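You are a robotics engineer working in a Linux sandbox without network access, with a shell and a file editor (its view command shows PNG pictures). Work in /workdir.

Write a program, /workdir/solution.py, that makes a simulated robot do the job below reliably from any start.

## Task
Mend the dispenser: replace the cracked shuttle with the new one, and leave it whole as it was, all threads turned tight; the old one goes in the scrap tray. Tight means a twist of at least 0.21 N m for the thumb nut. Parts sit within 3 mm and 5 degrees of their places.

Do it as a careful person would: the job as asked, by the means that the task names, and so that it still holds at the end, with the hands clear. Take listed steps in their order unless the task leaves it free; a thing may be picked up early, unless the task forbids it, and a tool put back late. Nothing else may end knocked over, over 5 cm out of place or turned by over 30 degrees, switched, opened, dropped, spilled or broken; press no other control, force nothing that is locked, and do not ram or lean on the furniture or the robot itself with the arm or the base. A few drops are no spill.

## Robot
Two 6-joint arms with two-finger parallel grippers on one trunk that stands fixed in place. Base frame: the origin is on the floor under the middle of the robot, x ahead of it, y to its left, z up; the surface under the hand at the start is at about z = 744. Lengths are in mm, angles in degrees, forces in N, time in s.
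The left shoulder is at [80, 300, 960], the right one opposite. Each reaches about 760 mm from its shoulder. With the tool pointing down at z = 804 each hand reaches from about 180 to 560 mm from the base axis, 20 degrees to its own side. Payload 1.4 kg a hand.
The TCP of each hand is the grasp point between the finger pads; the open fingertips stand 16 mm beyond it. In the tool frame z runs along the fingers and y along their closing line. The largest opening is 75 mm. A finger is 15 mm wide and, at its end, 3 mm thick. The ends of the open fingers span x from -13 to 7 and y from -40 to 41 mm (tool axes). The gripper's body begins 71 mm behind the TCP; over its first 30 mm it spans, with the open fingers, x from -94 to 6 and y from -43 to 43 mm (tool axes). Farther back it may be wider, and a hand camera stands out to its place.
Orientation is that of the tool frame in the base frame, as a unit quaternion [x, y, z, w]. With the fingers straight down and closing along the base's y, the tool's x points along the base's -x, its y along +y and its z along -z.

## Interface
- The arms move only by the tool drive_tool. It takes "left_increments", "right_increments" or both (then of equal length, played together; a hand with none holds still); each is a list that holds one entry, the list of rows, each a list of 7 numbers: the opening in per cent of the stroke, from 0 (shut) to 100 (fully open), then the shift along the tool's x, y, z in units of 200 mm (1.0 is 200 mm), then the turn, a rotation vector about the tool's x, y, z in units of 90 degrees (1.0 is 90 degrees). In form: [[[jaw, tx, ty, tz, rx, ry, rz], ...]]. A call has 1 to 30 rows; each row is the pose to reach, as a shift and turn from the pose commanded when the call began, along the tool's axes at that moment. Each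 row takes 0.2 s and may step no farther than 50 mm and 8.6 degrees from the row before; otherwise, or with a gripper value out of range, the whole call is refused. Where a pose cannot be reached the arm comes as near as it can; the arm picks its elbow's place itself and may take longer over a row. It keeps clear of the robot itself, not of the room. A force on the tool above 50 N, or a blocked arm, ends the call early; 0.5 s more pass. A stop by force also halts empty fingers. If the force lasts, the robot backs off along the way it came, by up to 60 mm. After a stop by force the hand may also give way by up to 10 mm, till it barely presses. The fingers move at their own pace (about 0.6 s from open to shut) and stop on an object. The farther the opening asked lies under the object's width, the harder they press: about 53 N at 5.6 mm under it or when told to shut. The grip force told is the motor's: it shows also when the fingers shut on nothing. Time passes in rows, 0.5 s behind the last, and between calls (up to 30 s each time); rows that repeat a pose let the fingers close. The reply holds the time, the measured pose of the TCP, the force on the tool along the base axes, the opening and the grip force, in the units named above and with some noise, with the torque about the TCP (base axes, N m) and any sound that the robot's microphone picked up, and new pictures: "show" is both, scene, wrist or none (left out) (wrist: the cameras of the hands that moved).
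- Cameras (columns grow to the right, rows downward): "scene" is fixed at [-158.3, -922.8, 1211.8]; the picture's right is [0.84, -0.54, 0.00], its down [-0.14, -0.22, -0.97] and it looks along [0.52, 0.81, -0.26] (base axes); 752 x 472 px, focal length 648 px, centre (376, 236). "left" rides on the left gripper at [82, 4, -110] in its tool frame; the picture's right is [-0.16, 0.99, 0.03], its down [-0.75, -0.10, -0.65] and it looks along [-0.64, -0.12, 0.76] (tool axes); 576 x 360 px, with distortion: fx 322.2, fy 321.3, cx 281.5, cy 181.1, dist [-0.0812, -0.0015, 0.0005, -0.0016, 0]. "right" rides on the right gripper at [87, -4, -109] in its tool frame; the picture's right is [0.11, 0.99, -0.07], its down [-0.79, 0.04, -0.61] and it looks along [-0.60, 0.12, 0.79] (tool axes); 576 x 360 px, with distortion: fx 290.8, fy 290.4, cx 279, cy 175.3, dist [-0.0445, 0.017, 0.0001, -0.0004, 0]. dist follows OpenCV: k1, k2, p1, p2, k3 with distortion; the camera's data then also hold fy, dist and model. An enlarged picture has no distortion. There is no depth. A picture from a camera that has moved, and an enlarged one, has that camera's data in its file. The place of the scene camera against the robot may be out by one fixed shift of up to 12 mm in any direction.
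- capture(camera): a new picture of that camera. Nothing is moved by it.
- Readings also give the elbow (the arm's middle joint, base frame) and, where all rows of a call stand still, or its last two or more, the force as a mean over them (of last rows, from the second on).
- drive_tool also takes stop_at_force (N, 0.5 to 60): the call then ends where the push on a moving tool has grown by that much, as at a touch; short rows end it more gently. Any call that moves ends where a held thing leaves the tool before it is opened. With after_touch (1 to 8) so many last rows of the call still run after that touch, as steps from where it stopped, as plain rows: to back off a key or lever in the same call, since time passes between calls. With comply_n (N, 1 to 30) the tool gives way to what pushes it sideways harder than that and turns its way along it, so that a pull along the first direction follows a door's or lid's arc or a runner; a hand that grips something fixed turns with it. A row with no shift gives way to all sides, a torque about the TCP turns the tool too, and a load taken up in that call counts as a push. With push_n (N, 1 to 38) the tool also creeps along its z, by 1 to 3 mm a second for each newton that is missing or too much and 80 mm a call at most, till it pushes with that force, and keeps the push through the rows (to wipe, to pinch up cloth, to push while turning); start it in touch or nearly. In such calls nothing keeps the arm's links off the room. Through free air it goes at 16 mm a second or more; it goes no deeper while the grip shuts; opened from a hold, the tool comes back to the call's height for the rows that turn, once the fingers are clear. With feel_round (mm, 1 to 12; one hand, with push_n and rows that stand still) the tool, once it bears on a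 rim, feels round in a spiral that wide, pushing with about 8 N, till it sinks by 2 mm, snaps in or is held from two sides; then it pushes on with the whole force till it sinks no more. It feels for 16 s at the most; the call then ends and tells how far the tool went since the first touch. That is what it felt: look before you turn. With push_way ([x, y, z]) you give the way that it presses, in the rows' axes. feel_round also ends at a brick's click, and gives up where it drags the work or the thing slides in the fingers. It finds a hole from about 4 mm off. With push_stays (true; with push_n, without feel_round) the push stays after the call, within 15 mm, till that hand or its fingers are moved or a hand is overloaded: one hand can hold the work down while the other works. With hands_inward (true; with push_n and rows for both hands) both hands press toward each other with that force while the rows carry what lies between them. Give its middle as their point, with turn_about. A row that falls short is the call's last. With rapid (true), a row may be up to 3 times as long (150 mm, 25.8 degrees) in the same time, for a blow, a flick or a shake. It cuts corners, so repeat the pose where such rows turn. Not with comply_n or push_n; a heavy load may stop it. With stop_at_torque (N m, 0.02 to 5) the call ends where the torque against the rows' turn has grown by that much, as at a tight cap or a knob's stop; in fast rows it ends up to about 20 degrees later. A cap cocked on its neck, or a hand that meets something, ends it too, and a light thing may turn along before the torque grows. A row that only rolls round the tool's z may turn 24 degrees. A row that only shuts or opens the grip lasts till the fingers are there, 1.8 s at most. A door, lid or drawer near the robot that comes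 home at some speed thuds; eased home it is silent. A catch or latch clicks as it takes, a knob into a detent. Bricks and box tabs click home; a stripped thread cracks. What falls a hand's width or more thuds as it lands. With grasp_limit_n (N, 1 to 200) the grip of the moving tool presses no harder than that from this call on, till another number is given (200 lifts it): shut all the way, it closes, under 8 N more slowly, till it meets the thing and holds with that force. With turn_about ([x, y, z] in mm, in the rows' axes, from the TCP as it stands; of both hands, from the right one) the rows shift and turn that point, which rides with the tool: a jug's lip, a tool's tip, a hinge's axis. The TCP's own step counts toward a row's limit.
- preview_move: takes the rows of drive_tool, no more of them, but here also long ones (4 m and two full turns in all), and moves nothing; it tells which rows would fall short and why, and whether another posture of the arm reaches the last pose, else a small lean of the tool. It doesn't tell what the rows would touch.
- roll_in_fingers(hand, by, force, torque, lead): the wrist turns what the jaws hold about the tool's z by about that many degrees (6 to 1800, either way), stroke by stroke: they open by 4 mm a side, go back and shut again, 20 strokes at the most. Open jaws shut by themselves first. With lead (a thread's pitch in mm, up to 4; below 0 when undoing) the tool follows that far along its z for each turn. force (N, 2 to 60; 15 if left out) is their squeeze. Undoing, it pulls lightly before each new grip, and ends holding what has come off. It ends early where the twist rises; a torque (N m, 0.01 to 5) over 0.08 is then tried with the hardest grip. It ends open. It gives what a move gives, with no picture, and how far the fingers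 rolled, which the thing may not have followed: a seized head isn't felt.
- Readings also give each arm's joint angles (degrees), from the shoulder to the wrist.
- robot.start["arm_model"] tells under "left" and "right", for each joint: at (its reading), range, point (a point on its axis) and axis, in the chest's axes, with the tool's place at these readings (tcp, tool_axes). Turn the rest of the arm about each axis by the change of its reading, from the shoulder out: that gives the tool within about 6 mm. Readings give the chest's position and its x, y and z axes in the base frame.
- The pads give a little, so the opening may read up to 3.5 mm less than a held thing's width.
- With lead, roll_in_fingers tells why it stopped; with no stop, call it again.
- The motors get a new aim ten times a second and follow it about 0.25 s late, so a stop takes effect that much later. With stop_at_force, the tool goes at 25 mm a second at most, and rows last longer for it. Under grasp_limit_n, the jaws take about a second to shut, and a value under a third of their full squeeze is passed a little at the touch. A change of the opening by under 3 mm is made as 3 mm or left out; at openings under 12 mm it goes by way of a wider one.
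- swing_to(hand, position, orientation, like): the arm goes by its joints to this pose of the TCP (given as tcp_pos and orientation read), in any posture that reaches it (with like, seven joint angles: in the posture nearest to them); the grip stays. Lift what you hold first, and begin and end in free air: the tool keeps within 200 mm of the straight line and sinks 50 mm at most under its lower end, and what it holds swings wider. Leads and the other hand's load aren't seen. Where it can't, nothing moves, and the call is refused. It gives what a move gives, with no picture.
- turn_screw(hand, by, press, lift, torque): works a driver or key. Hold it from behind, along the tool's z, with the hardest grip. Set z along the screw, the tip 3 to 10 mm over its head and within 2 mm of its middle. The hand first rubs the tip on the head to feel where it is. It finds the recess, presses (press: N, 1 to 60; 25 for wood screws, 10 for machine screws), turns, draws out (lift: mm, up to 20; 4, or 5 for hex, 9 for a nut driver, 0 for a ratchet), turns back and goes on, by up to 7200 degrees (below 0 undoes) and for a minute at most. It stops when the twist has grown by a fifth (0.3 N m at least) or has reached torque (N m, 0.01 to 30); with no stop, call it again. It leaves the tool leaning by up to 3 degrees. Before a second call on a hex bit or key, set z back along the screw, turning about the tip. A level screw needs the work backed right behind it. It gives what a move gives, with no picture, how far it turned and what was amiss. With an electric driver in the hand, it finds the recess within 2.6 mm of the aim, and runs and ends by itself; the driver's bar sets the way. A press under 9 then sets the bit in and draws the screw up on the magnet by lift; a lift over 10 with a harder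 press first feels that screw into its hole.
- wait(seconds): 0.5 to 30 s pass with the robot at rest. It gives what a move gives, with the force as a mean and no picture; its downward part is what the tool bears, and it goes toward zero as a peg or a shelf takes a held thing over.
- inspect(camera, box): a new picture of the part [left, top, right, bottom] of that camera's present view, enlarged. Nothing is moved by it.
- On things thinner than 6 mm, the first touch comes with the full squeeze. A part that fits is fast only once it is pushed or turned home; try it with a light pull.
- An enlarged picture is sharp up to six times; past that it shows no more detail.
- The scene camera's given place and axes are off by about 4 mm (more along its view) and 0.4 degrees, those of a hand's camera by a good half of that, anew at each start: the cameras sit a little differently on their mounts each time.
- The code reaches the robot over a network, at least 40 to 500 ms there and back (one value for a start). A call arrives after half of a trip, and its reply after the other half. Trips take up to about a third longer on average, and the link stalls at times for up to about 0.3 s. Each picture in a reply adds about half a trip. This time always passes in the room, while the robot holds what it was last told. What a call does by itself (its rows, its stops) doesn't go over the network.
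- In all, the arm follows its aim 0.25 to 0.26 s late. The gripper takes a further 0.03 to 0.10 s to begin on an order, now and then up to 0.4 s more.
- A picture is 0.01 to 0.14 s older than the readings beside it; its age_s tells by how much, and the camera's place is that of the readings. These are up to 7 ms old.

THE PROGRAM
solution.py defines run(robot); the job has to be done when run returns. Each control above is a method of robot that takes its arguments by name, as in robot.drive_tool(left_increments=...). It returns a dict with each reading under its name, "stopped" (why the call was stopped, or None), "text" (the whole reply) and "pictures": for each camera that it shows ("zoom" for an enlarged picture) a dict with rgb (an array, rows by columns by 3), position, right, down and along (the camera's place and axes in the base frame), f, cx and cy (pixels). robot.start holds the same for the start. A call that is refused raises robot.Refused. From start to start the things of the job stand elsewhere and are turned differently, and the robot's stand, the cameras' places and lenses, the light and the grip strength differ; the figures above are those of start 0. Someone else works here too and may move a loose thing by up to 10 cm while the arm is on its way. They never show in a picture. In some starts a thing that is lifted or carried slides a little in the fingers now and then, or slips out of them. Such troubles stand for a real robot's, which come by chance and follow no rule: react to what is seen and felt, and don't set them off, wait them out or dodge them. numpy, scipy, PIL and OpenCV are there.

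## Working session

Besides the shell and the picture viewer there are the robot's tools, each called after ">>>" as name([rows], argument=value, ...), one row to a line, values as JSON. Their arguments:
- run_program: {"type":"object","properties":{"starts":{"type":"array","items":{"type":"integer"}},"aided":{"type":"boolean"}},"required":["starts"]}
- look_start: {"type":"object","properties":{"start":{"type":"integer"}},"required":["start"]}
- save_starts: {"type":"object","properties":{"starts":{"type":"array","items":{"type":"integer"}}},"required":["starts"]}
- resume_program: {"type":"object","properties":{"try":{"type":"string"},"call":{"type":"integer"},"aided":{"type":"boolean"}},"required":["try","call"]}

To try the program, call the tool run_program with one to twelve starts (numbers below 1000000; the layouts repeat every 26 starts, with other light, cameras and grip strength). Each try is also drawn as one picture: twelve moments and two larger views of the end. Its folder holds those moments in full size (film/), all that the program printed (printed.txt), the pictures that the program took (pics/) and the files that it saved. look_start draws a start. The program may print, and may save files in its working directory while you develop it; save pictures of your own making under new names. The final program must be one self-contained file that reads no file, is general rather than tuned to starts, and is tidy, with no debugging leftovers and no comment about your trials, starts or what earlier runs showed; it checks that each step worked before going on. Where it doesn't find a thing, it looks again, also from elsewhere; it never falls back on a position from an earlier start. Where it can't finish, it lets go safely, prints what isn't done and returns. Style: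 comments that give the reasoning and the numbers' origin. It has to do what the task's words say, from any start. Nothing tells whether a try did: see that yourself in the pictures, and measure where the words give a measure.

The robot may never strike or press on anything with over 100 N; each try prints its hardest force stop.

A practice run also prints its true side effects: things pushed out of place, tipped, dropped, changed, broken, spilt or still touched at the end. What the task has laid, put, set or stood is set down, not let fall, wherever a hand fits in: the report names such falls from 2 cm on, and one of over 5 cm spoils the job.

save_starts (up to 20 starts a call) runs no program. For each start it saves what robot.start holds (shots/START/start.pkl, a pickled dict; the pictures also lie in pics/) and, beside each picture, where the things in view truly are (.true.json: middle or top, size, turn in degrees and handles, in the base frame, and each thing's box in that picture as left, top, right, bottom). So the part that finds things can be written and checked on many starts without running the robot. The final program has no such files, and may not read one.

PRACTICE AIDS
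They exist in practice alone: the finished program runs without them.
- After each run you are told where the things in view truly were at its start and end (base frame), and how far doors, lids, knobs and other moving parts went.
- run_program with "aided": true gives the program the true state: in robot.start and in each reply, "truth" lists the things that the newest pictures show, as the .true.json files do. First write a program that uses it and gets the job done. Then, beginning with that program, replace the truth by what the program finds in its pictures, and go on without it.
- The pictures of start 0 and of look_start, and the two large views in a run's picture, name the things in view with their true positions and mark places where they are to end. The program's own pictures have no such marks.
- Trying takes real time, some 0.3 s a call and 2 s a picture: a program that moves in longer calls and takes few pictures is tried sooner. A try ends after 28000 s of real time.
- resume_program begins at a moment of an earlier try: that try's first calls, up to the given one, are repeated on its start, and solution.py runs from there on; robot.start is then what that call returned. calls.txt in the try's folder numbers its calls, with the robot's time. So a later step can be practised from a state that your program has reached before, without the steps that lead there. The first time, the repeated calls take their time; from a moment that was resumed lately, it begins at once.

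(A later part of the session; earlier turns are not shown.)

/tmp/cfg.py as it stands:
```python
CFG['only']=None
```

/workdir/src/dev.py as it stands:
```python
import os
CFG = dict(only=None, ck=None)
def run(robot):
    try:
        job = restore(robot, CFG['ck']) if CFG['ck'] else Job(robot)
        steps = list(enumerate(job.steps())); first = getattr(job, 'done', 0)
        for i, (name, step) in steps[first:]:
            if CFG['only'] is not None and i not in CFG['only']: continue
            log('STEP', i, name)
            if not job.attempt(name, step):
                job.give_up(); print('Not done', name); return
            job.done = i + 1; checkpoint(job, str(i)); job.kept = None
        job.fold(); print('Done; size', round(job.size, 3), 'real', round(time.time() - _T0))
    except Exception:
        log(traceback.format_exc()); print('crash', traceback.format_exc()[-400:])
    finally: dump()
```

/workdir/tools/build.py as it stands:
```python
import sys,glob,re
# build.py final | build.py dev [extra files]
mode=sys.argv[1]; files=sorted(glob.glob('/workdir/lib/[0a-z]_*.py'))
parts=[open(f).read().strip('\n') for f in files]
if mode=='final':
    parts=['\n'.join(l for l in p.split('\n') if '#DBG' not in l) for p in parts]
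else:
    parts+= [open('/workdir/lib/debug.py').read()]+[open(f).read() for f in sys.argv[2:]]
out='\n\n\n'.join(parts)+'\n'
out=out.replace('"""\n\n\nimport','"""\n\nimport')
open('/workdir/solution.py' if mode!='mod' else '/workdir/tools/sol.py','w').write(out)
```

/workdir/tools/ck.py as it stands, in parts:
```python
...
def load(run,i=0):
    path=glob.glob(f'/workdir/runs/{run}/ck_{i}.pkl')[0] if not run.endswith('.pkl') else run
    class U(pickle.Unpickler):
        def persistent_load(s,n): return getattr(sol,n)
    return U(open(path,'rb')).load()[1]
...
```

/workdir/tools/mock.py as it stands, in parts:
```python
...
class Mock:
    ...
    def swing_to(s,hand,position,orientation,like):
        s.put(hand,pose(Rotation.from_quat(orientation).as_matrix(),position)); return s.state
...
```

View /tmp/v.png

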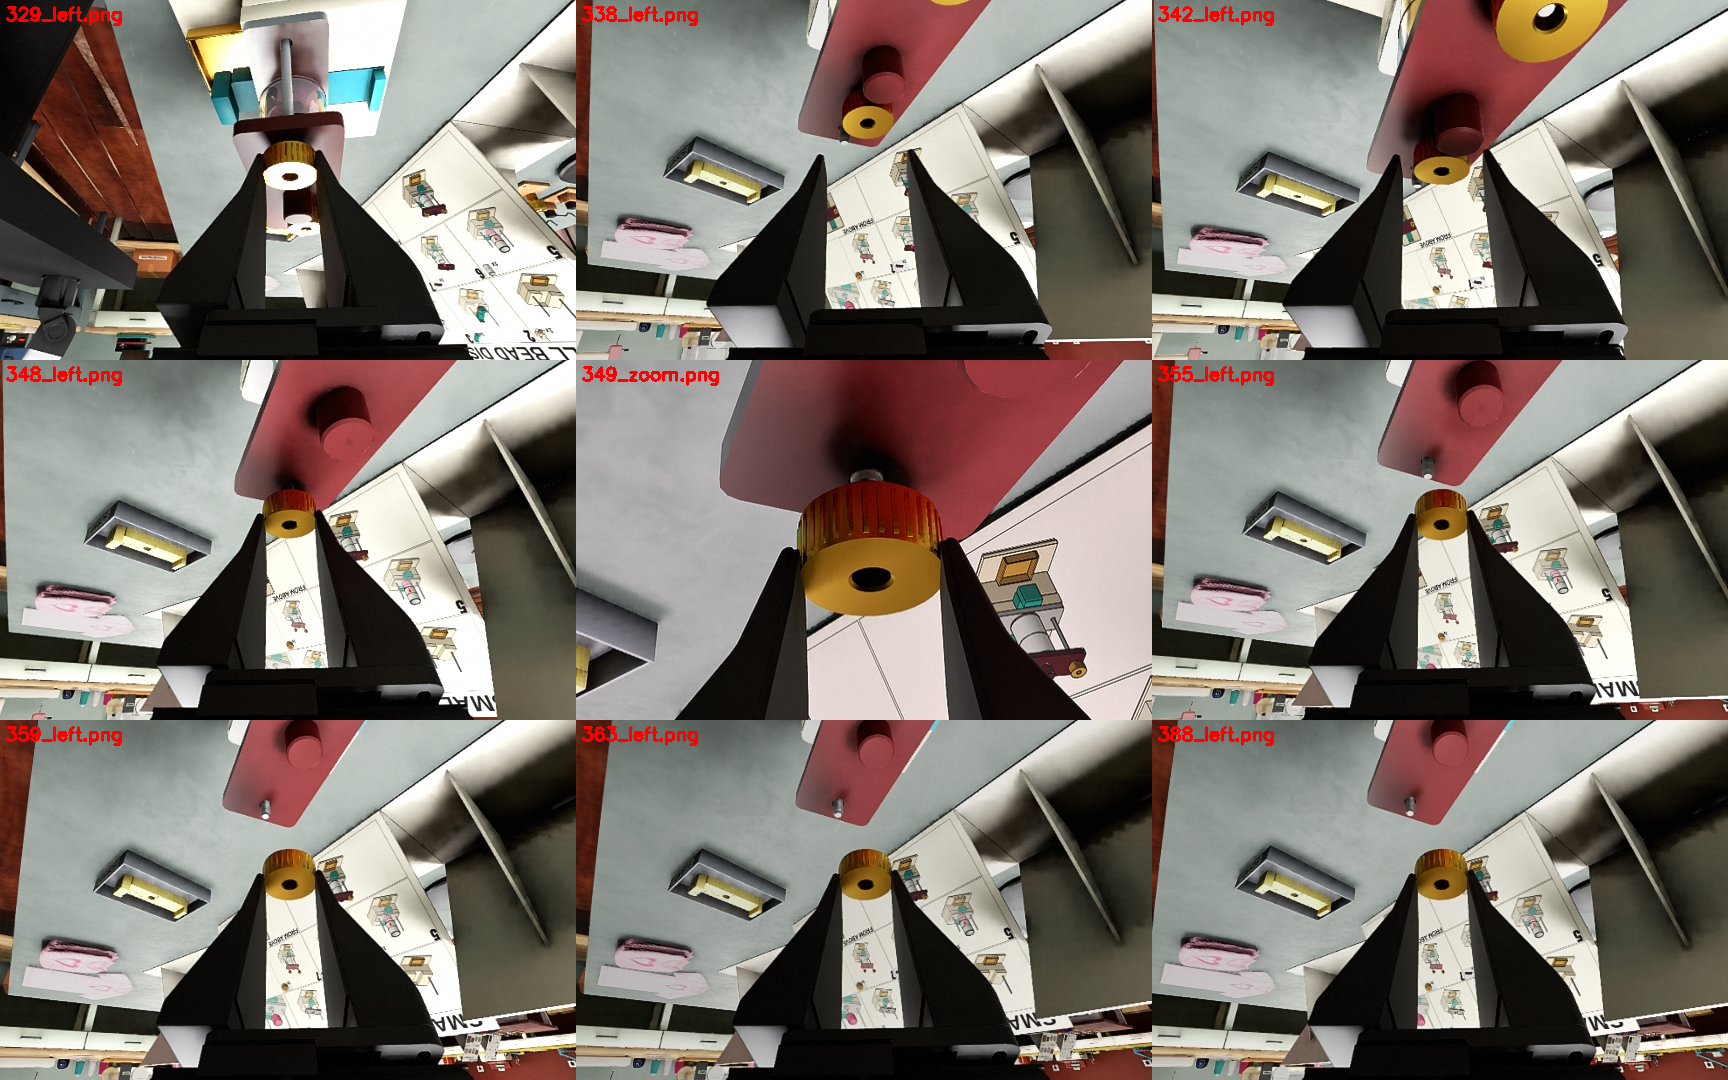

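```bash
cd /workdir; cat lib/g_scene.py
```

```text
# ---------------------------------------------------------------------------
# What the robot believes, and how it keeps that true by looking
# ---------------------------------------------------------------------------

# A shape that lies on its thing finds 0.65 to 0.95 of its edges; a stray fit finds under 0.45.
MATCH = 0.52


class Scene:
    def __init__(self, robot):
        self.link = Link(robot)
        self.arms = [Arm(self.link, side) for side in ("left", "right")]
        self.base = Thing("dispenser")
        self.hopper = Thing("hopper", self.base, np.eye(4))
        self.top = Thing("top plate", self.hopper, np.eye(4))
        self.nuts = [Thing("thumb nut", self.base, colour=BRASS) for _ in range(2)]
        self.old = Thing("cracked shuttle", self.base, colour=STRAW)
        self.new = Thing("new shuttle", colour=TEAL)
        self.tray = Thing("scrap tray")
        self.things = [self.base, self.hopper, self.top, *self.nuts, self.old, self.new, self.tray]
        self.table = 744.  # the robot's data give this to a centimetre; calibrate() measures it
        self.size = self.place = self.tray_measures = None
        self.tray_sightings = []
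        self.dice = np.random.default_rng(0)  # one for all searches, so that a second try differs from the first
        self.table_room = self.back_room = np.full(MAP.shape[:2], 100.)  # until the table is charted
        self.resize(1.)

    def resize(self, size):
        self.size, parts = size, Parts(size)
        self.base.body, self.hopper.body, self.top.body = parts.base, parts.guide, parts.top
        self.base.width = self.hopper.width = PLATE_WIDTH * size
        for nut, x in zip(self.nuts, (-ROD_X, ROD_X)):
            nut.body, nut.width, nut.local = parts.nut, NUT_WIDTH * size, shift(x * size, 0, NUT_SEAT * size)
        for shuttle in (self.old, self.new):
            shuttle.body, shuttle.width = parts.shuttle, SHUTTLE_WIDTH * size
        self.old.local = shift(0, (CHANNEL_END - NOSE) * size, CHANNEL_FLOOR * size)

    def at(self, x=0., y=0., z=0.):
        """The frame of a landmark on the dispenser."""
        return self.base.where() @ shift(x * self.size, y * self.size, z * self.size)

    def other(self, arm):
        return self.arms[arm is self.arms[0]]

    def mounted(self):
        return [t for t in self.things if t.carrier]

    def placed(self, *besides):
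        return [t.placed() for t in self.things if t.known() and t not in besides]

    def room(self, arm, *besides, alone=False):
        return Room(self, arm, besides, alone)

    # ---- going about ----

    def go(self, arm, goal, opening=None):
        """Travel through free air."""
        arm.leave()
        arm.trim = np.zeros(6)
        if norm((goal - arm.where())[:3, 3]) > 120:
            arm.residue = np.zeros(6)
        arm.opening = arm.opening if opening is None else opening
        arm.play(self.room(arm).path(goal, max(arm.opening, arm.width())))
        if norm((goal - arm.where())[:3, 3]) > 25:
            arm.relax()
            raise Trouble(f"something holds the {arm.side} arm up")

    def stand_by(self, arm):
        """Fold the arm, out of the other one's way and with the fingers over anything on the table."""
        heading = math.copysign(25, arm.linkage.root[1])
        spot = arm.linkage.root + 210 * about(2, heading)[:, 0]
        goal = hand_at((*spot[:2], self.table + 270), heading, 10)
        if norm((goal - arm.where())[:3, 3]) > 30:
            self.go(arm, goal)

    def face(self, arm, point, turn, tilt, distance):
        """Look between the open fingertips at a place, from as nearly that side and distance as the arm can."""
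        room, azimuth, eye = self.room(arm), bearing(point - arm.linkage.root), arm.mount[:3, 3]
        for part, farther, flatter in itertools.product((1, 0.75, 0.5, 0.25), (0, 50, 120), (0, 10, 20, 30)):
            R = hand_axes(azimuth + part * turn, tilt + flatter)
            goal = pose(R, point - R @ (eye + (TIP - eye) * (distance + farther) / norm(TIP - eye)))
            q = arm.angles_for(goal)
            if arm.slack(goal) > 6 and room.back_gap(q, STROKE) > 20 and room.clearances(q, STROKE).min() > 28:
                self.go(arm, goal, STROKE)
                return True
        return False

    # ---- looking ----

    def picture(self, arm, *enlarged):
        view, other = arm.picture(*enlarged), self.other(arm)
        keep_view(view)  #DBG
        points, radii = other.balls(other.angles(), other.width())
        for pixel, radius, depth in zip(view.project(points), radii, apply(inv(view.camera), points)[:, 2]):
            if depth > 2 * radius:
                cv2.circle(view.clear, pixel.astype(int).tolist(), int((radius + 3) * view.focal[0] / depth), 0, -1)
        return view

    def overviews(self, arms):
        """Pictures of the table from high up, one place after another. The fingers hide another part in each."""
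        for (x, y, heading), opening in zip([(300, 230, -25), (300, 230, 5), (370, 130, -45), (330, 130, -5),
                                             (260, 330, -10), (300, 230, 35)], itertools.cycle((STROKE, 15))):
            for arm in arms:
                side = np.sign(arm.linkage.root[1])
                goals = [hand_at((x, side * y, self.table + 275), side * heading, tilt) for tilt in (5, 12, 20, 30)]
                self.go(arm, max(goals, key=lambda goal: min(arm.slack(goal), 3)), opening)
                yield arm, self.picture(arm)

    def spot_dispenser(self, view):
        frame = self.base.local
        self.base.local = np.eye(4)
        bodies = [t.placed() for t in self.things if t.known() and isinstance(t.carrier, Thing) or t is self.base]
        self.base.local = frame
        guesses = [upright((*middle, self.table), direction + turn)
                   for middle, direction, length, width in patches(view, view.coloured(RED), self.table + NUT_SEAT)
                   if 60 < length < 200 and 20 < width < 110 for turn in range(0, 360, 15)]
        if frame is not None:
            # The camera may be rolled by some degrees, and nearer or farther than it is read.
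            middle = apply(frame, 80 * UP)
            ray = middle - view.camera[:3, 3]
            guesses += [nudged(frame, np.r_[farther * ray, roll * ray / norm(ray)], middle)
                        for farther in (-0.05, 0, 0.05) for roll in (-6, -3, 0, 3, 6)]
            guesses += [frame @ pose(about(2, turn)) for turn in range(-35, 36, 10)]
        return find(view, bodies, guesses, (20, 20, 20, 4, 4, 10), [], reach=50)[1:]

    def crowded(self, thing, T):
        """Whether something else is in the way of a thing's lying flat on the table there."""
        dots = apply(T, thing.body.dots) * [1, 1, 0] + (self.table + 7) * UP
        return bool(self.room(self.arms[0], thing, alone=True).gaps(dots).min() < 3)

    def spot(self, view, thing):
        """Where a view shows a loose nut or shuttle, as find() tells it."""
        mask = view.coloured(thing.colour)
        if thing in self.nuts:
            mask &= ~view.cover([t.placed() for t in (*self.nuts, self.old) if t is not thing and t.known()], 2)
            levels = self.table + self.size * np.array([0, 9.8, GUIDE_SEAT, 74.6, NUT_SEAT])  # all it can lie on
            guesses = [shift(*middle, z) for z in levels for middle, _, length, _ in patches(view, mask, z + 12)
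                       if 15 < length < 60 and on_map(self.table_room, middle) > 0
                       and (z == self.table or norm(middle - self.base.where()[:2, 3]) < 100)]
            doubt = (8, 8, 2, 1, 1, 0.01)
        else:
            if thing is self.old:
                mask &= ~view.cover([t.placed() for t in (self.base, *self.nuts) if t.known()], 2)
            # A patch that a finger cuts short may be either end of the shuttle.
            places = [upright((*middle, self.table), direction + turn) @ shift(y=y)
                      for middle, direction, length, width in patches(view, mask, self.table + 15)
                      if 60 < length < 240 and 15 < width < 110 and on_map(self.table_room, middle) > -25
                      for turn in (-90, 90) for y in (0, -20, 20)]
            # Where it can't lie flat, it rests on the dispenser's foot or the tray's rim with an end or as a whole.
            guesses = [T @ pose(about(0, pitch), z * UP) @ lying(thing.body, roll) for T in places
                       for z, pitch in [(0, 0)] + [(12, -11), (12, 11), (20, 0)] * self.crowded(thing, T)
                       for roll in (0, 90, 180, -90)]
            doubt = (15, 15, 4, 1.5, 1.5, 10)
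        if thing.known() and thing.carrier is None:
            guesses.append(thing.where())
        return find(view, [(thing.body, np.eye(4))], guesses, doubt, self.placed(thing), thing.colour)

    def spot_tray(self, views):
        """A side may have been taken for the floor's edge beside it, so each is also tried farther in and out."""
        others = self.placed(self.tray)
        T, halves, match = find_tray(views, others, self.table)
        fits = [fit_tray(views, *guess, others, self.tray_measures)
                for guess in [(T, halves)] * (match > 0.3) + self.tray_sightings[-1:]]
        if not fits:
            return None, 0., None
        best = max(fits, key=lambda found: found[1])
        for axis, side, step in itertools.product(np.eye(2), (-1, 1), (-7, 7)):
            T, halves = best[0] @ shift(*side * step * axis), best[2][:2] + step * axis
            best = max(best, fit_tray(views, T, halves, others, self.tray_measures), key=lambda found: found[1])
        log('tray', match, halves, best[1], best[2], best[0][:3, 3], bearing(best[0][:3, 0]))  #DBG
        return best

    def how_it_lies(self, views, shuttle, T):
        """A shuttle's two ends and four faces look much alike, so all views vote on which is where.

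        The right lie leads by 30 to 60 points in a good view; what was believed before counts for 20.
        """
        body, others = shuttle.body, self.placed(shuttle)

        def votes(P):
            fits = [search([view], [(body, np.eye(4))], P, (5, 5, 3, 1, 1, 2), others, reach=12)[0] for view in views]
            points = [evidence([view], [(body, seen)], others) for view, seen in zip(views, fits)]
            believed = shuttle.known() and norm(offset(P, shuttle.where())[3:]) < 30
            return sum(points) + 20 * believed, fits[np.argmax(points)]

        place = T @ inv(lying(body, roll_of(T)))
        lies = [votes(P @ lying(body, roll)) for P in (place, place @ upright((0, 6.5 * self.size, 0), 180))
                for roll in (0, 90, 180, -90)]
        log('votes', np.round([v for v, _ in lies]))  #DBG
        best = max(lies, key=lambda lie: lie[0])[1]
        return T if norm(offset(T, best)[3:]) < 30 else best

    def note(self, thing, views):
        """Take a loose thing's place from the views. Returns whether they show it well enough."""
        if thing is self.tray:
            T, share, measures = self.spot_tray(views)
        else:
            _, T, share = max((self.spot(view, thing) for view in views), key=lambda found: found[0])
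        log('note', thing.name, share, T if T is None else (T[:3, 3], bearing(T[:3, 0])))  #DBG
        if share < MATCH + 0.08:
            thing.last_seen = T if share > MATCH - 0.1 else thing.last_seen
            return False
        if thing is self.tray:
            thing.body = tray_body(*measures)
            self.tray_sightings.append((T, measures[:2]))
        elif thing not in self.nuts:
            T = self.how_it_lies(views, thing, T)
        rest = lying(thing.body, roll_of(T))
        place = T @ inv(rest)
        leans = thing not in self.nuts and lean(place) > 5 and self.crowded(thing, T)
        thing.put(T if leans else upright(place[:3, 3], bearing(place[:3, 0])) @ rest)
        return True

    def seek(self, thing, earlier=()):
        """Look for a thing: where it was last, then all over the table, then with the scene camera.

        Earlier views that still hold may be given to go with the new ones.
        """
        arms = [arm for arm in self.arms if not any(t.carrier is arm for t in self.things)]

        def from_close_by():
            if thing.known():
                thing.lose()
            if thing.last_seen is None:
                return False
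            point, thing.last_seen = thing.last_seen[:3, 3] * [1, 1, 0.5] + self.table / 2 * UP, None
            for arm in sorted(arms, key=lambda a: norm(point - a.linkage.root)):
                self.stand_by(self.other(arm))
                views = [self.picture(arm) for turn in (-55, 0, 55) if self.face(arm, point, turn, 0, 340)]
                if views and self.note(thing, [*views, *earlier]):
                    return True
                self.stand_by(arm)
            return False

        def scene_view():
            yield None, View(self.link.call("capture", camera="scene")["pictures"]["scene"])

        if not from_close_by():
            for _, view in itertools.chain(self.overviews(arms), scene_view()):
                self.note(thing, [view])
                if from_close_by():
                    return
            raise Trouble(f"the {thing.name} is nowhere to be seen")

    def look(self, arm, *enlarged):
        """Take a picture, and an enlarged one if asked, and correct the hand's pose by the dispenser in them."""
        views = [self.picture(arm)] + ([self.picture(arm, *enlarged)] if enlarged else [])
        fixed = [self.base] + [self.hopper, self.top] * (self.hopper.carrier is self.base)
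        place, tool = self.base.where(), arm.where()
        bodies, others = [(t.body, inv(place) @ t.where()) for t in fixed], self.placed(*fixed)
        T, share = search(views[:1], bodies, place, (5, 5, 5, 1, 1, 2), others, tool[:3, 3])
        if share < MATCH + 0.08:
            T, share = max((T, share), self.spot_dispenser(views[0]), key=lambda found: found[1])
        if share < MATCH:
            overlay('lost', views[0], [(b, T @ P) for b, P in bodies]); log('look lost', share)  #DBG
            raise Trouble("the dispenser isn't seen where it was")
        if enlarged:
            T = fit(views, bodies, T, (1, 1, 1, 0.5, 0.5, 0.5), others, tool[:3, 3], (5, 3, 2))[0]
        # Small differences are the arm's; larger ones mean that the dispenser has moved.
        arm.residue = np.zeros(6)
        seen = arm.where() @ inv(tool) @ T
        now = upright((*apply(seen, 100 * UP)[:2], place[2, 3]), bearing(seen[:3, 0]))
        moved = np.linalg.norm(offset(place, now).reshape(2, 3), axis=1)
        if (moved > [5, 2]).any() and self.other(arm).way_out is None:
            self.base.put(now)
        arm.correct(self.base.where() @ inv(T) @ tool)
        for view in views:
            view.camera = arm.where() @ arm.mount
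        log('look', arm.side, share, 'res', arm.residue, 'moved', moved)  #DBG
        if (np.linalg.norm(offset(place, T).reshape(2, 3), axis=1) > [20, 10]).any():
            raise Trouble("the dispenser has moved")
        return views

    def refine(self, views, thing, doubt, pivot=None, least=MATCH - 0.1, heights=()):
        """Fit a thing near where it is believed to be, going by the last view first. Returns whether it is there.

        A thing that may have swung about a pivot is tried at several angles about its most doubtful axis.
        It is also tried so many mm higher or lower as `heights` say.
        """
        scale, place, found = views[-1].focal[0] / views[0].focal[0], thing.where(), []
        swing = np.r_[0, 0, 0, max(doubt[3:]) * place[:3, np.argmax(doubt[3:])]]
        parts = (0,) if pivot is None else (0, 0.8, -0.8, 1.6, -1.6)
        for part, height in [(part, 0) for part in parts] + [(0, height) for height in heights]:
            start = shift(z=height) @ place
            T, share = search(views[::-1], [(thing.body, np.eye(4))], start, doubt, self.placed(thing), pivot,
                              1 + int(3 * min(doubt[:2]) * scale), math.sqrt(scale), nudged(start, part * swing, pivot))
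            points = evidence(views, [(thing.body, T)], self.placed(thing))
            found.append((points * (1 - 0.06 * abs(part) - 0.02 * abs(height)), share, T))
        _, share, T = max(found, key=lambda entry: entry[0])
        log('refine', thing.name, share, offset(np.eye(4), inv(place) @ T))  #DBG
        overlay(thing.name[:3], views[-1], [(thing.body, T)], self.placed(thing))  #DBG
        if share > least:
            thing.put(T, thing.carrier)
        return share > least

    # ---- the first look round ----

    def calibrate(self, sightings):
        """Fit the joints' offsets and the dispenser's place and size to sightings of it.

        A sighting is (share, arm, read angles, the dispenser's pose before the camera if it were of size 1).
        The offsets are a few degrees, the size within some percent, the table within a centimetre.
        Returns the worst miss, as a multiple of the usual one.
        """
        def misses(x):
            middle = shift(z=100)
            place, rows = upright(x[12:15], x[15]) @ middle, [x[:12] / 2.5, [(x[14] - 744) / 10, (x[16] - 1) / 0.05]]
            for _, arm, q, T in sightings:
                first = 6 * self.arms.index(arm)
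                seen = arm.linkage.tool(q + x[first:first + 6]) @ arm.mount @ pose(T[:3, :3], x[16] * T[:3, 3])
                rows.append(offset(place, seen @ middle) / [1, 1, 1, 0.25, 0.25, 0.25] * 300 / norm(T[:3, 3]))
            return np.concatenate(rows)

        place = self.base.where()
        result = least_squares(misses, np.r_[np.zeros(12), place[:3, 3], bearing(place[:3, 0]), 1], x_scale="jac")
        for arm, offsets in zip(self.arms, result.x[:12].reshape(2, 6)):
            arm.offsets = offsets
        self.base.put(upright(result.x[12:15], result.x[15]))
        self.table = result.x[14]
        self.resize(result.x[16])
        log('calib', result.x[:16], round(result.x[16] * 1000), 'worst', np.abs(result.fun).max())  #DBG
        return np.abs(result.fun).max()

    def survey(self):
        """Find the dispenser, measure it and the arms against each other, and find the other things."""
        for arm in self.arms:
            arm.relax()
            T = arm.where()
            if T[2, 3] < self.table + 240:
                arm.move(pose(T[:3, :3] @ about(1, -12), (*T[:2, 3], self.table + 250)), 30)
        self.base.local = self.new.local = self.tray.local = None
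        overviews = ((arm, arm.angles(), arm.width(), view) for arm, view in self.overviews(self.arms))
        shots = list(itertools.islice(overviews, 4))
        for arm in self.arms:
            first = View(self.link.start["pictures"][arm.side]), self.link.start[arm.side + "_gripper_width"]
            arm.learn_mount([first] + [(view, width) for a, _, width, view in shots if a is arm])
        sightings = []

        def sight(arm, q, view):
            view.camera = arm.pose_at(q) @ arm.mount
            T, share = self.spot_dispenser(view)
            log('sight', arm.side, share)  #DBG
            if share > MATCH + 0.08:
                self.base.put(T)
                T = inv(view.camera) @ T
                sightings.append((share, arm, q, pose(T[:3, :3], T[:3, 3] / self.size)))
                sightings.sort(key=lambda sighting: -sighting[0])
                # Where they disagree, the poorest is taken for a stray fit.
                while self.calibrate(sightings) > (8 if sightings[-1][0] > 0.7 else 4) and len(sightings) > 1:
                    sightings.pop()

        for arm, q, _, view in shots:
            sight(arm, q, view)
        while not sightings:
            shots.append(next(overviews, None))
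            if shots[-1] is None:
                raise Trouble("the dispenser is nowhere to be seen")
            sight(*shots[-1][:2], shots[-1][3])
        for arm in self.arms[::-1]:
            self.stand_by(self.other(arm))
            for turn, tilt, distance in ((0, 5, 400), (-50, 15, 300), (0, 35, 300), (50, 15, 300), (0, 5, 270)):
                if self.face(arm, self.at(z=95)[:3, 3], turn, tilt, distance):
                    shots.append((arm, arm.angles(), arm.width(), self.picture(arm)))
                    sight(arm, arm.angles(), shots[-1][3])
            if sum(sighting[1] is arm for sighting in sightings) < 3:
                raise Trouble(f"the {arm.side} camera doesn't show the dispenser well enough")
        views = [view for *_, view in shots]
        for arm, q, _, view in shots:
            view.camera = arm.pose_at(q) @ arm.mount
        self.kept = (sightings, [(a, q, w, View.__new__(View)) for a, q, w, v in shots]); [k[3].__dict__.update({a: b for a, b in v.__dict__.items() if a not in ('tone', 'edges')}) for k, v in zip(self.kept[1], views)]  #DBG
        if not self.note(self.new, views):
            self.seek(self.new)
        if self.note(self.tray, views):
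            self.table_room, self.back_room = chart_table(views, self.placed(), self.table)
        self.seek(self.tray, views)  # its measures need a closer look
        self.tray_measures = self.tray.body.starts.max(0) - [1.5, 1.5, 0]
        self.place = self.base.where()
        self.table_room, self.back_room = chart_table(views, self.placed(), self.table)
```

```bash
cd /workdir; cat lib/h_handling.py
```

```text
# ---------------------------------------------------------------------------
# Taking things, and setting them down
# ---------------------------------------------------------------------------

# Things travel this far over the table: clear of the tray's rim, and not far to fall if they slip.
HOVER = 44 * UP
# The doubt in the pose of a shuttle that can only have slid along its channel.
IN_CHANNEL = (0.5, 4, 0.3, 0.3, 0.01, 0.3)


def nut_grasp(heading, tilt):
    """The pads' middle on the nut's axis, their tips 3 mm over what it sits on."""
    return hand_at(about(2, heading) @ [-3.5, 0, 3], heading, tilt)


def bar_grasps():
    """Ways to hold a shuttle by its sides, each with its merit: the nearer its middle, the better."""
    return [(1.5 - abs(y) / 50, hand_at((0, y - 5 * way, 5), 90 * way, tilt))
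            for y, tilt, way in itertools.product((0, -25, 25), (12, 26, 37, 47), (1, -1))]


def cross_grasps(size):
    """Ways to hold a shuttle by the two faces of its knob, for when it lies across the arm."""
    return [(0.6, hand_at((-5 * way, KNOB * size, 18 * size), 90 - 90 * way, tilt))
            for tilt, way in itertools.product((12, 26, 42, 52), (1, -1))]


def from_the_front(grasp):
    """Whether the hand comes at the knob from in front, as it does at the dispenser. The knob then hides the rest."""
    return bool(grasp[1, 2] > 0.5 and grasp[1, 3] < -40)


def askew(T, angle):
    """A tool pose turned about the upright through its pads."""
    return nudged(T, np.r_[0, 0, 0, angle * UP], apply(T, PADS))


def closing_axis(grasp):
    """Along which of a thing's axes the fingers close."""
    return np.argmax(np.abs(grasp[:3, 1]))


class Handling(Scene):
    def see(self, arm, thing):
        """Look at a thing that lies under the open hand, and bring its place up to date."""
        if thing in (self.base, self.hopper):
            self.look(arm)
            return
        if thing.carrier is None:
            views = [self.picture(arm)]
            doubt = (8, 8, 4, 1, 1, 0.01 if thing in self.nuts else 6)
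        else:
            views = self.look(arm)
            doubt = (5, 5, 0.2, 0.5, 0.5, 0.01) if thing in self.nuts else IN_CHANNEL
        # From the hover a loose thing is sought afresh, as someone may have moved it.
        near = thing.carrier is not None or arm.way_out is not None
        if not (near and self.refine(views, thing, doubt) or self.note(thing, views)
                or self.refine(views, thing, doubt, least=MATCH + 0.18)):
            thing.lose()
            raise Trouble(f"the {thing.name} isn't where it was")

    def take(self, arm, thing, grasp, spare, way_out=HOVER, skew=0.):
        """Grip a thing. grasp is the tool's pose in its frame; the fingers open by `spare` more than its width.

        If the hand comes askew by so many degrees, the closing fingers turn the thing by as much.
        """
        planned = thing.where()
        if thing in (self.old, self.new):
            thing.width = self.size * (SHUTTLE_WIDTH, KNOB_WIDTH, BAR_HEIGHT)[closing_axis(grasp)]

        def goal():
            self.see(arm, thing)
            T = thing.where()
            T = pose(planned[:3, :3], T[:3, 3]) if thing in self.nuts else T
            if (np.linalg.norm(offset(planned, T).reshape(2, 3), axis=1) > [18, 12]).any():
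                if thing.carrier is None and thing is not self.base:
                    thing.lose()
                raise Trouble(f"the {thing.name} lies otherwise than it seemed")
            return askew(T @ grasp, skew)

        self.go(arm, shift(*way_out) @ askew(planned @ grasp, skew), min(thing.width + spare, STROKE))
        arm.descend(shift(z=3) @ goal(), way_out)
        aim = goal()
        arm.glide(aim, tremor=0.7)
        miss = inv(aim) @ arm.where()
        arm.grip(0)
        if not arm.holds(thing.width):
            raise Trouble(f"the fingers shut to {arm.width():.0f} mm, which isn't the {thing.name}")
        # The pads centre what they hold and square it up.
        thing.carrier, thing.local = arm, inv(grasp @ pose(about(1, rotvec(miss)[1]), miss[:3, 3] * [1, 0, 1]))

    def feel_load(self, thing):
        if not thing.carrier.holds(thing.width):
            raise Trouble(f"the {thing.name} has slipped out of the fingers")

    def see_load(self, views, thing):
        """Find how a thing lies in the fingers. Between flat pads it can only slide and pitch."""
        self.feel_load(thing)
        doubts = ((1, 3, 3, 6, 0.7, 0.01 if thing in self.nuts else 0.7), (3, 1, 3, 3, 6, 0.7), (3, 3, 1, 0.7, 0.7, 6))
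        pads = apply(thing.carrier.where(), PADS)
        return self.refine(views, thing, doubts[closing_axis(inv(thing.local))], pads, heights=(-5, -10))

    def set_down(self, thing, spot, spare, way_out=HOVER, early=10.):
        """Lower a held thing from over a spot until it rests, and let go. It may come to rest so many mm early."""
        arm = thing.carrier
        goal = spot @ inv(thing.local)
        self.feel_load(thing)
        if thing not in self.nuts:
            arm.settle(shift(*0.8 * way_out) @ goal, 2.5)
        arm.way_out = way_out
        # In short stages, since a hand that is held up creeps forward and drags along what it rests on.
        for height in np.arange(-4, (arm.where() - goal)[2, 3] - 5, 10)[::-1]:
            if arm.glide(shift(z=height) @ goal, 5, tremor=0.6)[2] < -5:
                break
        self.feel_load(thing)
        log('RESTS', (arm.where() - goal)[2, 3])  #DBG
        if (arm.where() - goal)[2, 3] > early:
            raise Trouble(f"the {thing.name} meets something on its way down")
        T = thing.where()
        arm.release(thing.width + spare)
        thing.put(upright((*T[:2, 3], apply(spot, thing.body.starts)[:, 2].min()), bearing(T[:3, 0])))
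        arm.leave()

    def ease(self, room, T, spare=26):
        """The merit of coming down round a shuttle; less if the hand gets near what stands at the back."""
        opening = SHUTTLE_WIDTH * self.size + spare
        merit = room.merit([T, shift(*HOVER) @ T], opening)
        if merit > 0.3:
            merit = min(merit, max(0.3, room.back_gap(room.arm.angles_for(T), opening) / 30))
        return merit

    def way_in(self, room, shuttle, grasp):
        """The merit of taking a shuttle as it lies, and how far askew the hand comes for that.

        Askew it reaches farther, but that is for the bar alone: on the short knob the pads lack the lever to turn it.
        """
        T = shuttle.where() @ grasp
        options = [(self.ease(room, T), 0)]
        for skew in (8, -8, 16, -16, 28, -28) if abs(grasp[1, 3]) < 40 else ():
            if room.gaps(apply(askew(T, skew) @ inv(grasp), shuttle.body.dots)).min() > 2:
                options.append((min(self.ease(room, askew(T, skew), 26 + abs(skew) / 2), 0.5 - abs(skew) / 150), skew))
        return max(options)

    def free_spots(self, thing):
        """Poses in which a thing could lie on bare table, each with its merit."""
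        room, dice = self.room(self.arms[0], thing), self.dice
        for cell in dice.permutation(MAP[(self.table_room > 40) & (MAP[..., 0] < 650) & (abs(MAP[..., 1]) < 400)]):
            spot = upright((*cell, self.table), dice.uniform(0, 360))
            dots = apply(spot, thing.body.dots)
            merit = min(on_map(self.table_room, dots).min() / 35, room.gaps(dots).min() / 30)
            if merit > 0.6:
                yield merit, spot

    def lay_aside(self, thing, tip=0.):
        """Lay a held thing on the table, tipped toward upright if asked. How it then lies has to be seen afresh."""
        arm, grasp, roll = thing.carrier, inv(thing.local), roll_of(thing.where())
        self.stand_by(self.other(arm))
        room, lie = self.room(arm, thing), lying(thing.body, roll - math.copysign(tip, roll))
        options = []
        for merit, spot in itertools.islice(self.free_spots(thing), 1000):
            # The hand needs room both to lay it down and to take it again from above.
            for P in [lie] + [lying(thing.body, roll)] * bool(tip):
                merit = min(merit, self.ease(room, spot @ P @ grasp), 1)
            options.append((merit - norm((spot - thing.where())[:3, 3]) / 1000, spot))
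        merit, spot = max(options, key=lambda option: option[0], default=(0, None))
        if merit <= 0:
            raise Trouble(f"there is no place to lay the {thing.name}")
        goal = spot @ lie @ grasp
        self.go(arm, shift(*HOVER) @ goal)
        spare, way_out = (12, -goal[:3, :3] @ HOVER) if tip else (26, HOVER)
        self.set_down(thing, spot @ lie, spare, way_out, math.inf)
        thing.lose()

    def plan(self, thing, holds, use):
        """The best arm, grasp and skew to begin with, and where to lay the thing for another hold (None if nowhere).

        Holds are (merit, arm, grasp); use(arm, grasp) is their merit for what comes next. Merits are
        multiplied like chances, and each laying down costs a fifth.
        """
        def chances(merits):
            return np.sqrt(np.clip(merits, 0, 1.2) / 1.2)

        rooms = {arm: self.room(arm, thing, alone=True) for arm in self.arms}
        if thing.carrier in self.arms:
            ways, holds = [(1.5, 0)] + [(0, 0)] * len(holds), [(1.5, thing.carrier, inv(thing.local))] + holds
        else:
            ways = [self.way_in(rooms[arm], thing, grasp) for _, arm, grasp in holds]
        first = chances([min(hold[0], way[0]) for hold, way in zip(holds, ways)])
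        worth, spots = chances([use(arm, grasp) for _, arm, grasp in holds]), [None] * len(holds)
        if (first * worth).max() <= 0.7 * worth.max():
            free = list(itertools.islice(self.free_spots(thing), 300))
            table = chances([[min(roomy, merit, self.ease(rooms[arm], spot @ grasp)) for merit, arm, grasp in holds]
                             for roomy, spot in free]).reshape(-1, len(holds))
            for _, (row, (_, spot)) in itertools.product(range(3), zip(table, free)):
                through = row * (row * worth).max() * (0.8 - norm((spot - thing.where())[:3, 3]) / 4000)
                for better in np.flatnonzero(through > worth):
                    worth[better], spots[better] = through[better], spot
        best = np.argmax(first * worth)
        if first[best] * worth[best] < 0.03:
            raise Trouble(f"no arm can take the {thing.name} as it is needed")
        log('PLAN', (first * worth).max(), holds[best][1].side, 'tilt', 180 - lean(holds[best][2]), holds[best][2][:3, 3], 'skew', ways[best][1], None if spots[best] is None else (spots[best][:3, 3], bearing(spots[best][:3, 0])))  #DBG
        return *holds[best][1:], ways[best][1], spots[best]

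    def bring(self, shuttle, use, more_grasps=()):
        """Get a shuttle into a hand so that it can be used, and return that arm."""
        for _ in range(8):
            if not shuttle.known():
                self.seek(shuttle)
            roll = roll_of(shuttle.where())
            grasps = bar_grasps() if roll else [*more_grasps, *bar_grasps(), *cross_grasps(self.size)]
            holds = [(merit, arm, spun(shuttle.body, -roll) @ grasp) for arm in self.arms for merit, grasp in grasps]
            arm, grasp, skew, spot = self.plan(shuttle, holds, (lambda *_: 1.5) if roll else use)
            self.stand_by(self.other(arm))
            if shuttle.carrier is not arm:
                self.take(arm, shuttle, grasp, 26 + abs(skew) / 2, skew=skew)
                arm.leave()
                if not from_the_front(grasp):
                    self.see_load([self.picture(arm)], shuttle)
            if roll:
                self.lay_aside(shuttle, 52)  # it topples onto its next face from 40 degrees on
            elif spot is None:
                return arm
            else:
                self.go(arm, shift(*HOVER) @ spot @ inv(shuttle.local))
                self.set_down(shuttle, spot, 26, HOVER, math.inf)
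        raise Trouble(f"the {shuttle.name} doesn't come to lie as it is needed")
```

```bash
cd /workdir; python3 tools/build.py dev src/dev.py /tmp/cfg.py; python3 - <<'E'
import json,glob,numpy as np
for n in (329,338,342,348,355,359,363,368,388):
    j=json.load(open(f'runs/043_start316/pics/{n}_left.json'))
    print(n,{k:(np.round(v,3).tolist() if isinstance(v,list) else v) for k,v in j.items() if k in('position','along','down')})
E
```

```text
329 {'position': [441.4, 358.2, 983.3], 'down': [0.024, -0.489, 0.872], 'along': [0.068, -0.87, -0.489]}
338 {'position': [407.5, 258.8, 1009.2], 'down': [0.244, -0.406, 0.881], 'along': [0.482, -0.738, -0.473]}
342 {'position': [410.1, 261.2, 979.9], 'down': [0.24, -0.402, 0.884], 'along': [0.478, -0.744, -0.468]}
348 {'position': [410.2, 235.4, 993.7], 'down': [0.242, -0.415, 0.877], 'along': [0.481, -0.734, -0.48]}
355 {'position': [405.8, 238.2, 1017.9], 'down': [0.253, -0.415, 0.874], 'along': [0.482, -0.729, -0.486]}
359 {'position': [399.6, 250.6, 1052.8], 'down': [0.248, -0.45, 0.858], 'along': [0.487, -0.708, -0.512]}
363 {'position': [401.4, 252.4, 1053.8], 'down': [0.248, -0.448, 0.859], 'along': [0.489, -0.708, -0.51]}
368 {'position': [401.0, 252.5, 1055.1], 'down': [0.25, -0.452, 0.856], 'along': [0.492, -0.703, -0.514]}
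388 {'position': [401.8, 249.1, 1052.9], 'down': [0.261, -0.441, 0.859], 'along': [0.506, -0.695, -0.511]}
```

>>> run_program(starts=[316], aided=true)

```text
start 316: the program ran to its end; ended at 1012 s after 413 calls; force stops 0; side effects: none; picture: runs/044_start316/film.png
truly, at the start (base frame, mm): dispenser base middle [466.0, 187.0, 820.0], turned -77.0 degrees; shuttle middle [391.0, -6.0, 751.0], turned 35.0 degrees; guide plate middle [471.0, 188.0, 809.0], turned -77.0 degrees; pink hopper cone middle [471.0, 188.0, 818.0], turned -77.0 degrees; hopper tube middle [471.0, 188.0, 849.0], turned -77.0 degrees; top plate middle [471.0, 188.0, 896.0], turned -77.0 degrees; thumb nut middle [459.0, 239.0, 901.0], turned -77.0 degrees; thumb nut middle [483.0, 138.0, 901.0], turned -77.0 degrees; cracked shuttle middle [474.0, 189.0, 803.0], turned -77.0 degrees; scrap tray top [478.0, -242.0, 739.0], turned -105.0 degrees; scrap tray middle [478.0, -242.0, 749.0], turned -105.0 degrees; folded pink t-shirt middle [393.0, -677.0, 765.0], turned -94.0 degrees; folded pink t-shirt middle [397.0, -685.0, 745.0], turned -96.0 degrees; dispenser leaflet middle [764.0, -125.0, 874.0], turned -95.0 degrees; spinner leaflet middle [805.0, 314.0, 874.0], turned 85.0 degrees
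truly, at the end (base frame, mm): dispenser base middle [462.0, 189.0, 820.0], turned -77.0 degrees; shuttle middle [471.0, 192.0, 803.0], turned -77.0 degrees; guide plate middle [468.0, 191.0, 809.0], turned -77.0 degrees; pink hopper cone middle [468.0, 191.0, 818.0], turned -77.0 degrees; hopper tube middle [468.0, 191.0, 849.0], turned -77.0 degrees; top plate middle [468.0, 191.0, 896.0], turned -77.0 degrees; thumb nut middle [455.0, 241.0, 901.0], turned -11.0 degrees; thumb nut middle [479.0, 140.0, 901.0], turned -99.0 degrees; cracked shuttle middle [476.0, -254.0, 755.0], turned -104.0 degrees; scrap tray top [478.0, -242.0, 739.0], turned -105.0 degrees; scrap tray middle [478.0, -242.0, 749.0], turned -105.0 degrees; folded pink t-shirt middle [393.0, -677.0, 765.0], turned -94.0 degrees; folded pink t-shirt middle [397.0, -685.0, 745.0], turned -96.0 degrees
Done; size 1.04 real 1857
```

```bash
cd /workdir; cat > solution.py <<'E'
import numpy as np
def show(tag, r):
    print(tag, r["left_tcp_pos"], "force", r["left_ft_force"], "width", r["left_gripper_width"], r.get("stopped"))
    for t in r.get("truth") or []:
        if "nut" in str(t.get("name", t)): print("   ", str(t)[:200])
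def run(robot):
    show("start", robot.start); print(robot.start["text"][:600])
    r = robot.inspect(camera="left", box=[200, 90, 392, 210])
    for t in r.get("truth") or []:
        if "nut" in str(t) or "top plate" in str(t): print("   ", str(t)[:200])
    show("wait", robot.wait(seconds=0.5))
    s = robot.start
    show("relaxed", robot.swing_to(hand="left", position=list(s["left_tcp_pos"]), orientation=list(s["left_orientation"]), like=list(s["left_joint angles"])))
    show("wait", robot.wait(seconds=0.5))
    robot.capture(camera="left")
E
```

```text
(no output)
```

>>> resume_program(try="043_start316", call=308, aided=true)

```text
start 316: the program ran to its end; ended at 766 s after 5 calls; force stops 0; side effects: mend nut is still touched; picture: runs/045_start316/film.png
truly, at the start (base frame, mm): dispenser base middle [466.0, 187.0, 820.0], turned -77.0 degrees; shuttle middle [391.0, -6.0, 751.0], turned 35.0 degrees; guide plate middle [471.0, 188.0, 809.0], turned -77.0 degrees; pink hopper cone middle [471.0, 188.0, 818.0], turned -77.0 degrees; hopper tube middle [471.0, 188.0, 849.0], turned -77.0 degrees; top plate middle [471.0, 188.0, 896.0], turned -77.0 degrees; thumb nut middle [459.0, 239.0, 901.0], turned -77.0 degrees; thumb nut middle [483.0, 138.0, 901.0], turned -77.0 degrees; cracked shuttle middle [474.0, 189.0, 803.0], turned -77.0 degrees; scrap tray top [478.0, -242.0, 739.0], turned -105.0 degrees; scrap tray middle [478.0, -242.0, 749.0], turned -105.0 degrees; folded pink t-shirt middle [393.0, -677.0, 765.0], turned -94.0 degrees; folded pink t-shirt middle [397.0, -685.0, 745.0], turned -96.0 degrees; dispenser leaflet middle [764.0, -125.0, 874.0], turned -95.0 degrees; spinner leaflet middle [805.0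, 314.0, 874.0], turned 85.0 degrees
truly, at the end (base frame, mm): dispenser base middle [463.0, 189.0, 820.0], turned -77.0 degrees; shuttle middle [473.0, 191.0, 803.0], turned -78.0 degrees; guide plate middle [470.0, 190.0, 809.0], turned -77.0 degrees; pink hopper cone middle [470.0, 190.0, 818.0], turned -77.0 degrees; hopper tube middle [470.0, 190.0, 849.0], turned -77.0 degrees; top plate middle [470.0, 190.0, 896.0], turned -77.0 degrees; thumb nut middle [457.0, 240.0, 902.0], turned -132.0 degrees; thumb nut middle [481.0, 139.0, 908.0], turned 74.0 degrees; cracked shuttle middle [480.0, -257.0, 755.0], turned -105.0 degrees; scrap tray top [478.0, -242.0, 739.0], turned -105.0 degrees; scrap tray middle [478.0, -242.0, 749.0], turned -105.0 degrees; spinner leaflet middle [805.0, 314.0, 874.0], turned 85.0 degrees; dispenser leaflet middle [764.0, -125.0, 874.0], turned -95.0 degrees; folded pink t-shirt middle [393.0, -677.0, 765.0], turned -94.0 degrees; folded pink t-shirt middle [397.0, -685.0, 745.0], turned -96.0 degrees
start [477.8, 143.8, 930.4] force [5.8, -2.4, -3.9] width 24.1 None
    {'name': 'thumb nut', 'centre': [457.0, 241.0, 902.0], 'size': [26.0, 26.0, 16.0], 'yaw': -132.0, 'tilt': 0, 'foot_top_z': [894.0, 910.0]}
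    {'name': 'thumb nut', 'centre': [481.0, 140.0, 908.0], 'size': [26.0, 26.0, 16.0], 'yaw': 74.0, 'tilt': 0, 'foot_top_z': [900.0, 916.0]}
time_s: 761.9
left_tcp_pos: [477.8, 143.8, 930.4]
left_orientation: [0.43, 0.878, -0.087, 0.194]
left_ft_force: [5.8, -2.4, -3.9]
left_ft_torque: [0.05, 0.01, -0.08]
left_gripper_width: 24.1
left_grip_force: 59.9
left_joint angles: [18.7, 27.6, 0.0, 81.9, 49.3, 77.5, -31.1]
left_elbow: [195.1, 253.9, 1194.0]
right_tcp_pos: [245.6, -386.4, 1022.4]
right_orientation: [0.217, 0.972, -0.019, 0.085]
right_ft_force: [-2.2, -0.3, -1.3]
right_ft_torque: [-0.03, 0.01, 0.02]
right_gripper_width: 51.3
right_grip_force: 0.1
right_joint angles: [-24.9, -13.4, 0.0, 105.8, 77.6, 90.1, 0.2]
right_elbow: [22.9
    {'name': 'top plate', 'centre': [470.0, 191.0, 896.0], 'size': [130.0, 54.0, 33.0], 'yaw': -77.0, 'tilt': 0, 'foot_top_z': [879.0, 913.0]}
    {'name': 'thumb nut', 'centre': [457.0, 241.0, 902.0], 'size': [26.0, 26.0, 16.0], 'yaw': -132.0, 'tilt': 0, 'foot_top_z': [894.0, 910.0]}
    {'name': 'thumb nut', 'centre': [481.0, 140.0, 908.0], 'size': [26.0, 26.0, 16.0], 'yaw': 74.0, 'tilt': 0, 'foot_top_z': [900.0, 916.0]}
wait [477.9, 144.3, 930.2] force [0.0, -0.2, -6.5] width 24.1 None
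    {'name': 'thumb nut', 'centre': [457.0, 241.0, 902.0], 'size': [26.0, 26.0, 16.0], 'yaw': -132.0, 'tilt': 0, 'foot_top_z': [894.0, 910.0]}
    {'name': 'thumb nut', 'centre': [481.0, 140.0, 908.0], 'size': [26.0, 26.0, 16.0], 'yaw': 74.0, 'tilt': 0, 'foot_top_z': [900.0, 916.0]}
relaxed [477.8, 143.3, 928.7] force [1.1, -0.1, -0.7] width 24.1 None
    {'name': 'thumb nut', 'centre': [457.0, 240.0, 902.0], 'size': [26.0, 26.0, 16.0], 'yaw': -132.0, 'tilt': 0, 'foot_top_z': [894.0, 910.0]}
    {'name': 'thumb nut', 'centre': [481.0, 139.0, 908.0], 'size': [26.0, 26.0, 16.0], 'yaw': 74.0, 'tilt': 0, 'foot_top_z': [900.0, 916.0]}
wait [477.9, 143.5, 928.8] force [-1.1, -0.8, -0.6] width 24.1 None
    {'name': 'thumb nut', 'centre': [457.0, 240.0, 902.0], 'size': [26.0, 26.0, 16.0], 'yaw': -132.0, 'tilt': 0, 'foot_top_z': [894.0, 910.0]}
    {'name': 'thumb nut', 'centre': [481.0, 139.0, 908.0], 'size': [26.0, 26.0, 16.0], 'yaw': 74.0, 'tilt': 0, 'foot_top_z': [900.0, 916.0]}
```

```bash
cd /workdir; ls runs/045_start316/pics | tail; python3 - <<'E'
import json,glob,numpy as np
for f in sorted(glob.glob('runs/045_start316/pics/*.json'))[-6:]:
    if 'true' in f: continue
    j=json.load(open(f))
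    print(f,{k:(np.round(v,3).tolist() if isinstance(v,list) else v) for k,v in j.items() if k in('position','along')})
E
cat > solution.py <<'E'
def show(tag, r):
    print(tag, r["left_tcp_pos"], r["left_joint angles"], "force", r["left_ft_force"], "width", r["left_gripper_width"], r.get("stopped"))
def run(robot):
    show("start", robot.start); print([l for l in robot.start["text"].splitlines() if not l.startswith(("left_", "right_", "chest"))])
    r = robot.capture(camera="left"); print(r["pictures"]["left"]["position"])
    for t in r.get("truth") or []:
        if "nut" in str(t) or "top plate" in str(t): print("   ", t["name"], t["centre"], t["tilt"])
    show("wait", robot.wait(seconds=1))
E
```

```text
355_zoom.json
355_zoom.png
359_left.json
359_left.png
runs/045_start316/pics/355_zoom.json {'position': [408.2, 237.1, 995.8], 'along': [0.483, -0.731, -0.482]}
runs/045_start316/pics/359_left.json {'position': [408.2, 235.9, 994.5], 'along': [0.48, -0.731, -0.484]}
```

>>> resume_program(try="043_start316", call=309, aided=true)

```text
start 316: the program ran to its end; ended at 765 s after 2 calls; force stops 0; side effects: mend nut is still touched; picture: runs/046_start316/film.png
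truly, at the start (base frame, mm): dispenser base middle [466.0, 187.0, 820.0], turned -77.0 degrees; shuttle middle [391.0, -6.0, 751.0], turned 35.0 degrees; guide plate middle [471.0, 188.0, 809.0], turned -77.0 degrees; pink hopper cone middle [471.0, 188.0, 818.0], turned -77.0 degrees; hopper tube middle [471.0, 188.0, 849.0], turned -77.0 degrees; top plate middle [471.0, 188.0, 896.0], turned -77.0 degrees; thumb nut middle [459.0, 239.0, 901.0], turned -77.0 degrees; thumb nut middle [483.0, 138.0, 901.0], turned -77.0 degrees; cracked shuttle middle [474.0, 189.0, 803.0], turned -77.0 degrees; scrap tray top [478.0, -242.0, 739.0], turned -105.0 degrees; scrap tray middle [478.0, -242.0, 749.0], turned -105.0 degrees; folded pink t-shirt middle [393.0, -677.0, 765.0], turned -94.0 degrees; folded pink t-shirt middle [397.0, -685.0, 745.0], turned -96.0 degrees; dispenser leaflet middle [764.0, -125.0, 874.0], turned -95.0 degrees; spinner leaflet middle [805.0, 314.0, 874.0], turned 85.0 degrees
truly, at the end (base frame, mm): dispenser base middle [458.0, 187.0, 820.0], turned -80.0 degrees; shuttle middle [467.0, 189.0, 803.0], turned -80.0 degrees; guide plate middle [464.0, 188.0, 809.0], turned -80.0 degrees; pink hopper cone middle [464.0, 187.0, 818.0], turned -80.0 degrees; hopper tube middle [464.0, 187.0, 849.0], turned -80.0 degrees; top plate middle [464.0, 188.0, 896.0], turned -79.0 degrees; thumb nut middle [455.0, 239.0, 902.0], turned -135.0 degrees; thumb nut middle [481.0, 139.0, 939.0], turned 74.0 degrees; cracked shuttle middle [480.0, -257.0, 755.0], turned -105.0 degrees; scrap tray top [478.0, -242.0, 739.0], turned -105.0 degrees; scrap tray middle [478.0, -242.0, 749.0], turned -105.0 degrees; spinner leaflet middle [805.0, 314.0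, 874.0], turned 85.0 degrees; dispenser leaflet middle [764.0, -125.0, 874.0], turned -95.0 degrees; folded pink t-shirt middle [393.0, -677.0, 765.0], turned -94.0 degrees; folded pink t-shirt middle [397.0, -685.0, 745.0], turned -96.0 degrees
start [475.0, 145.7, 948.7] [18.7, 27.3, 0.0, 77.9, 54.2, 77.6, -31.1] force [-0.4, -0.4, -2.2] width 24.1 None
['time_s: 763.0', "left joints allow a turn about the tool's z of: [80.0, -150.0]"]
[ 405.7  237.7 1017.1]
    top plate [464.0, 188.0, 896.0] 0
    thumb nut [455.0, 239.0, 902.0] 0
    thumb nut [478.0, 141.0, 929.0] 5
wait [478.0, 144.1, 960.1] [18.6, 26.2, 0.0, 77.5, 53.9, 77.3, -31.1] force [0.1, 0.6, -1.7] width 24.1 None
```

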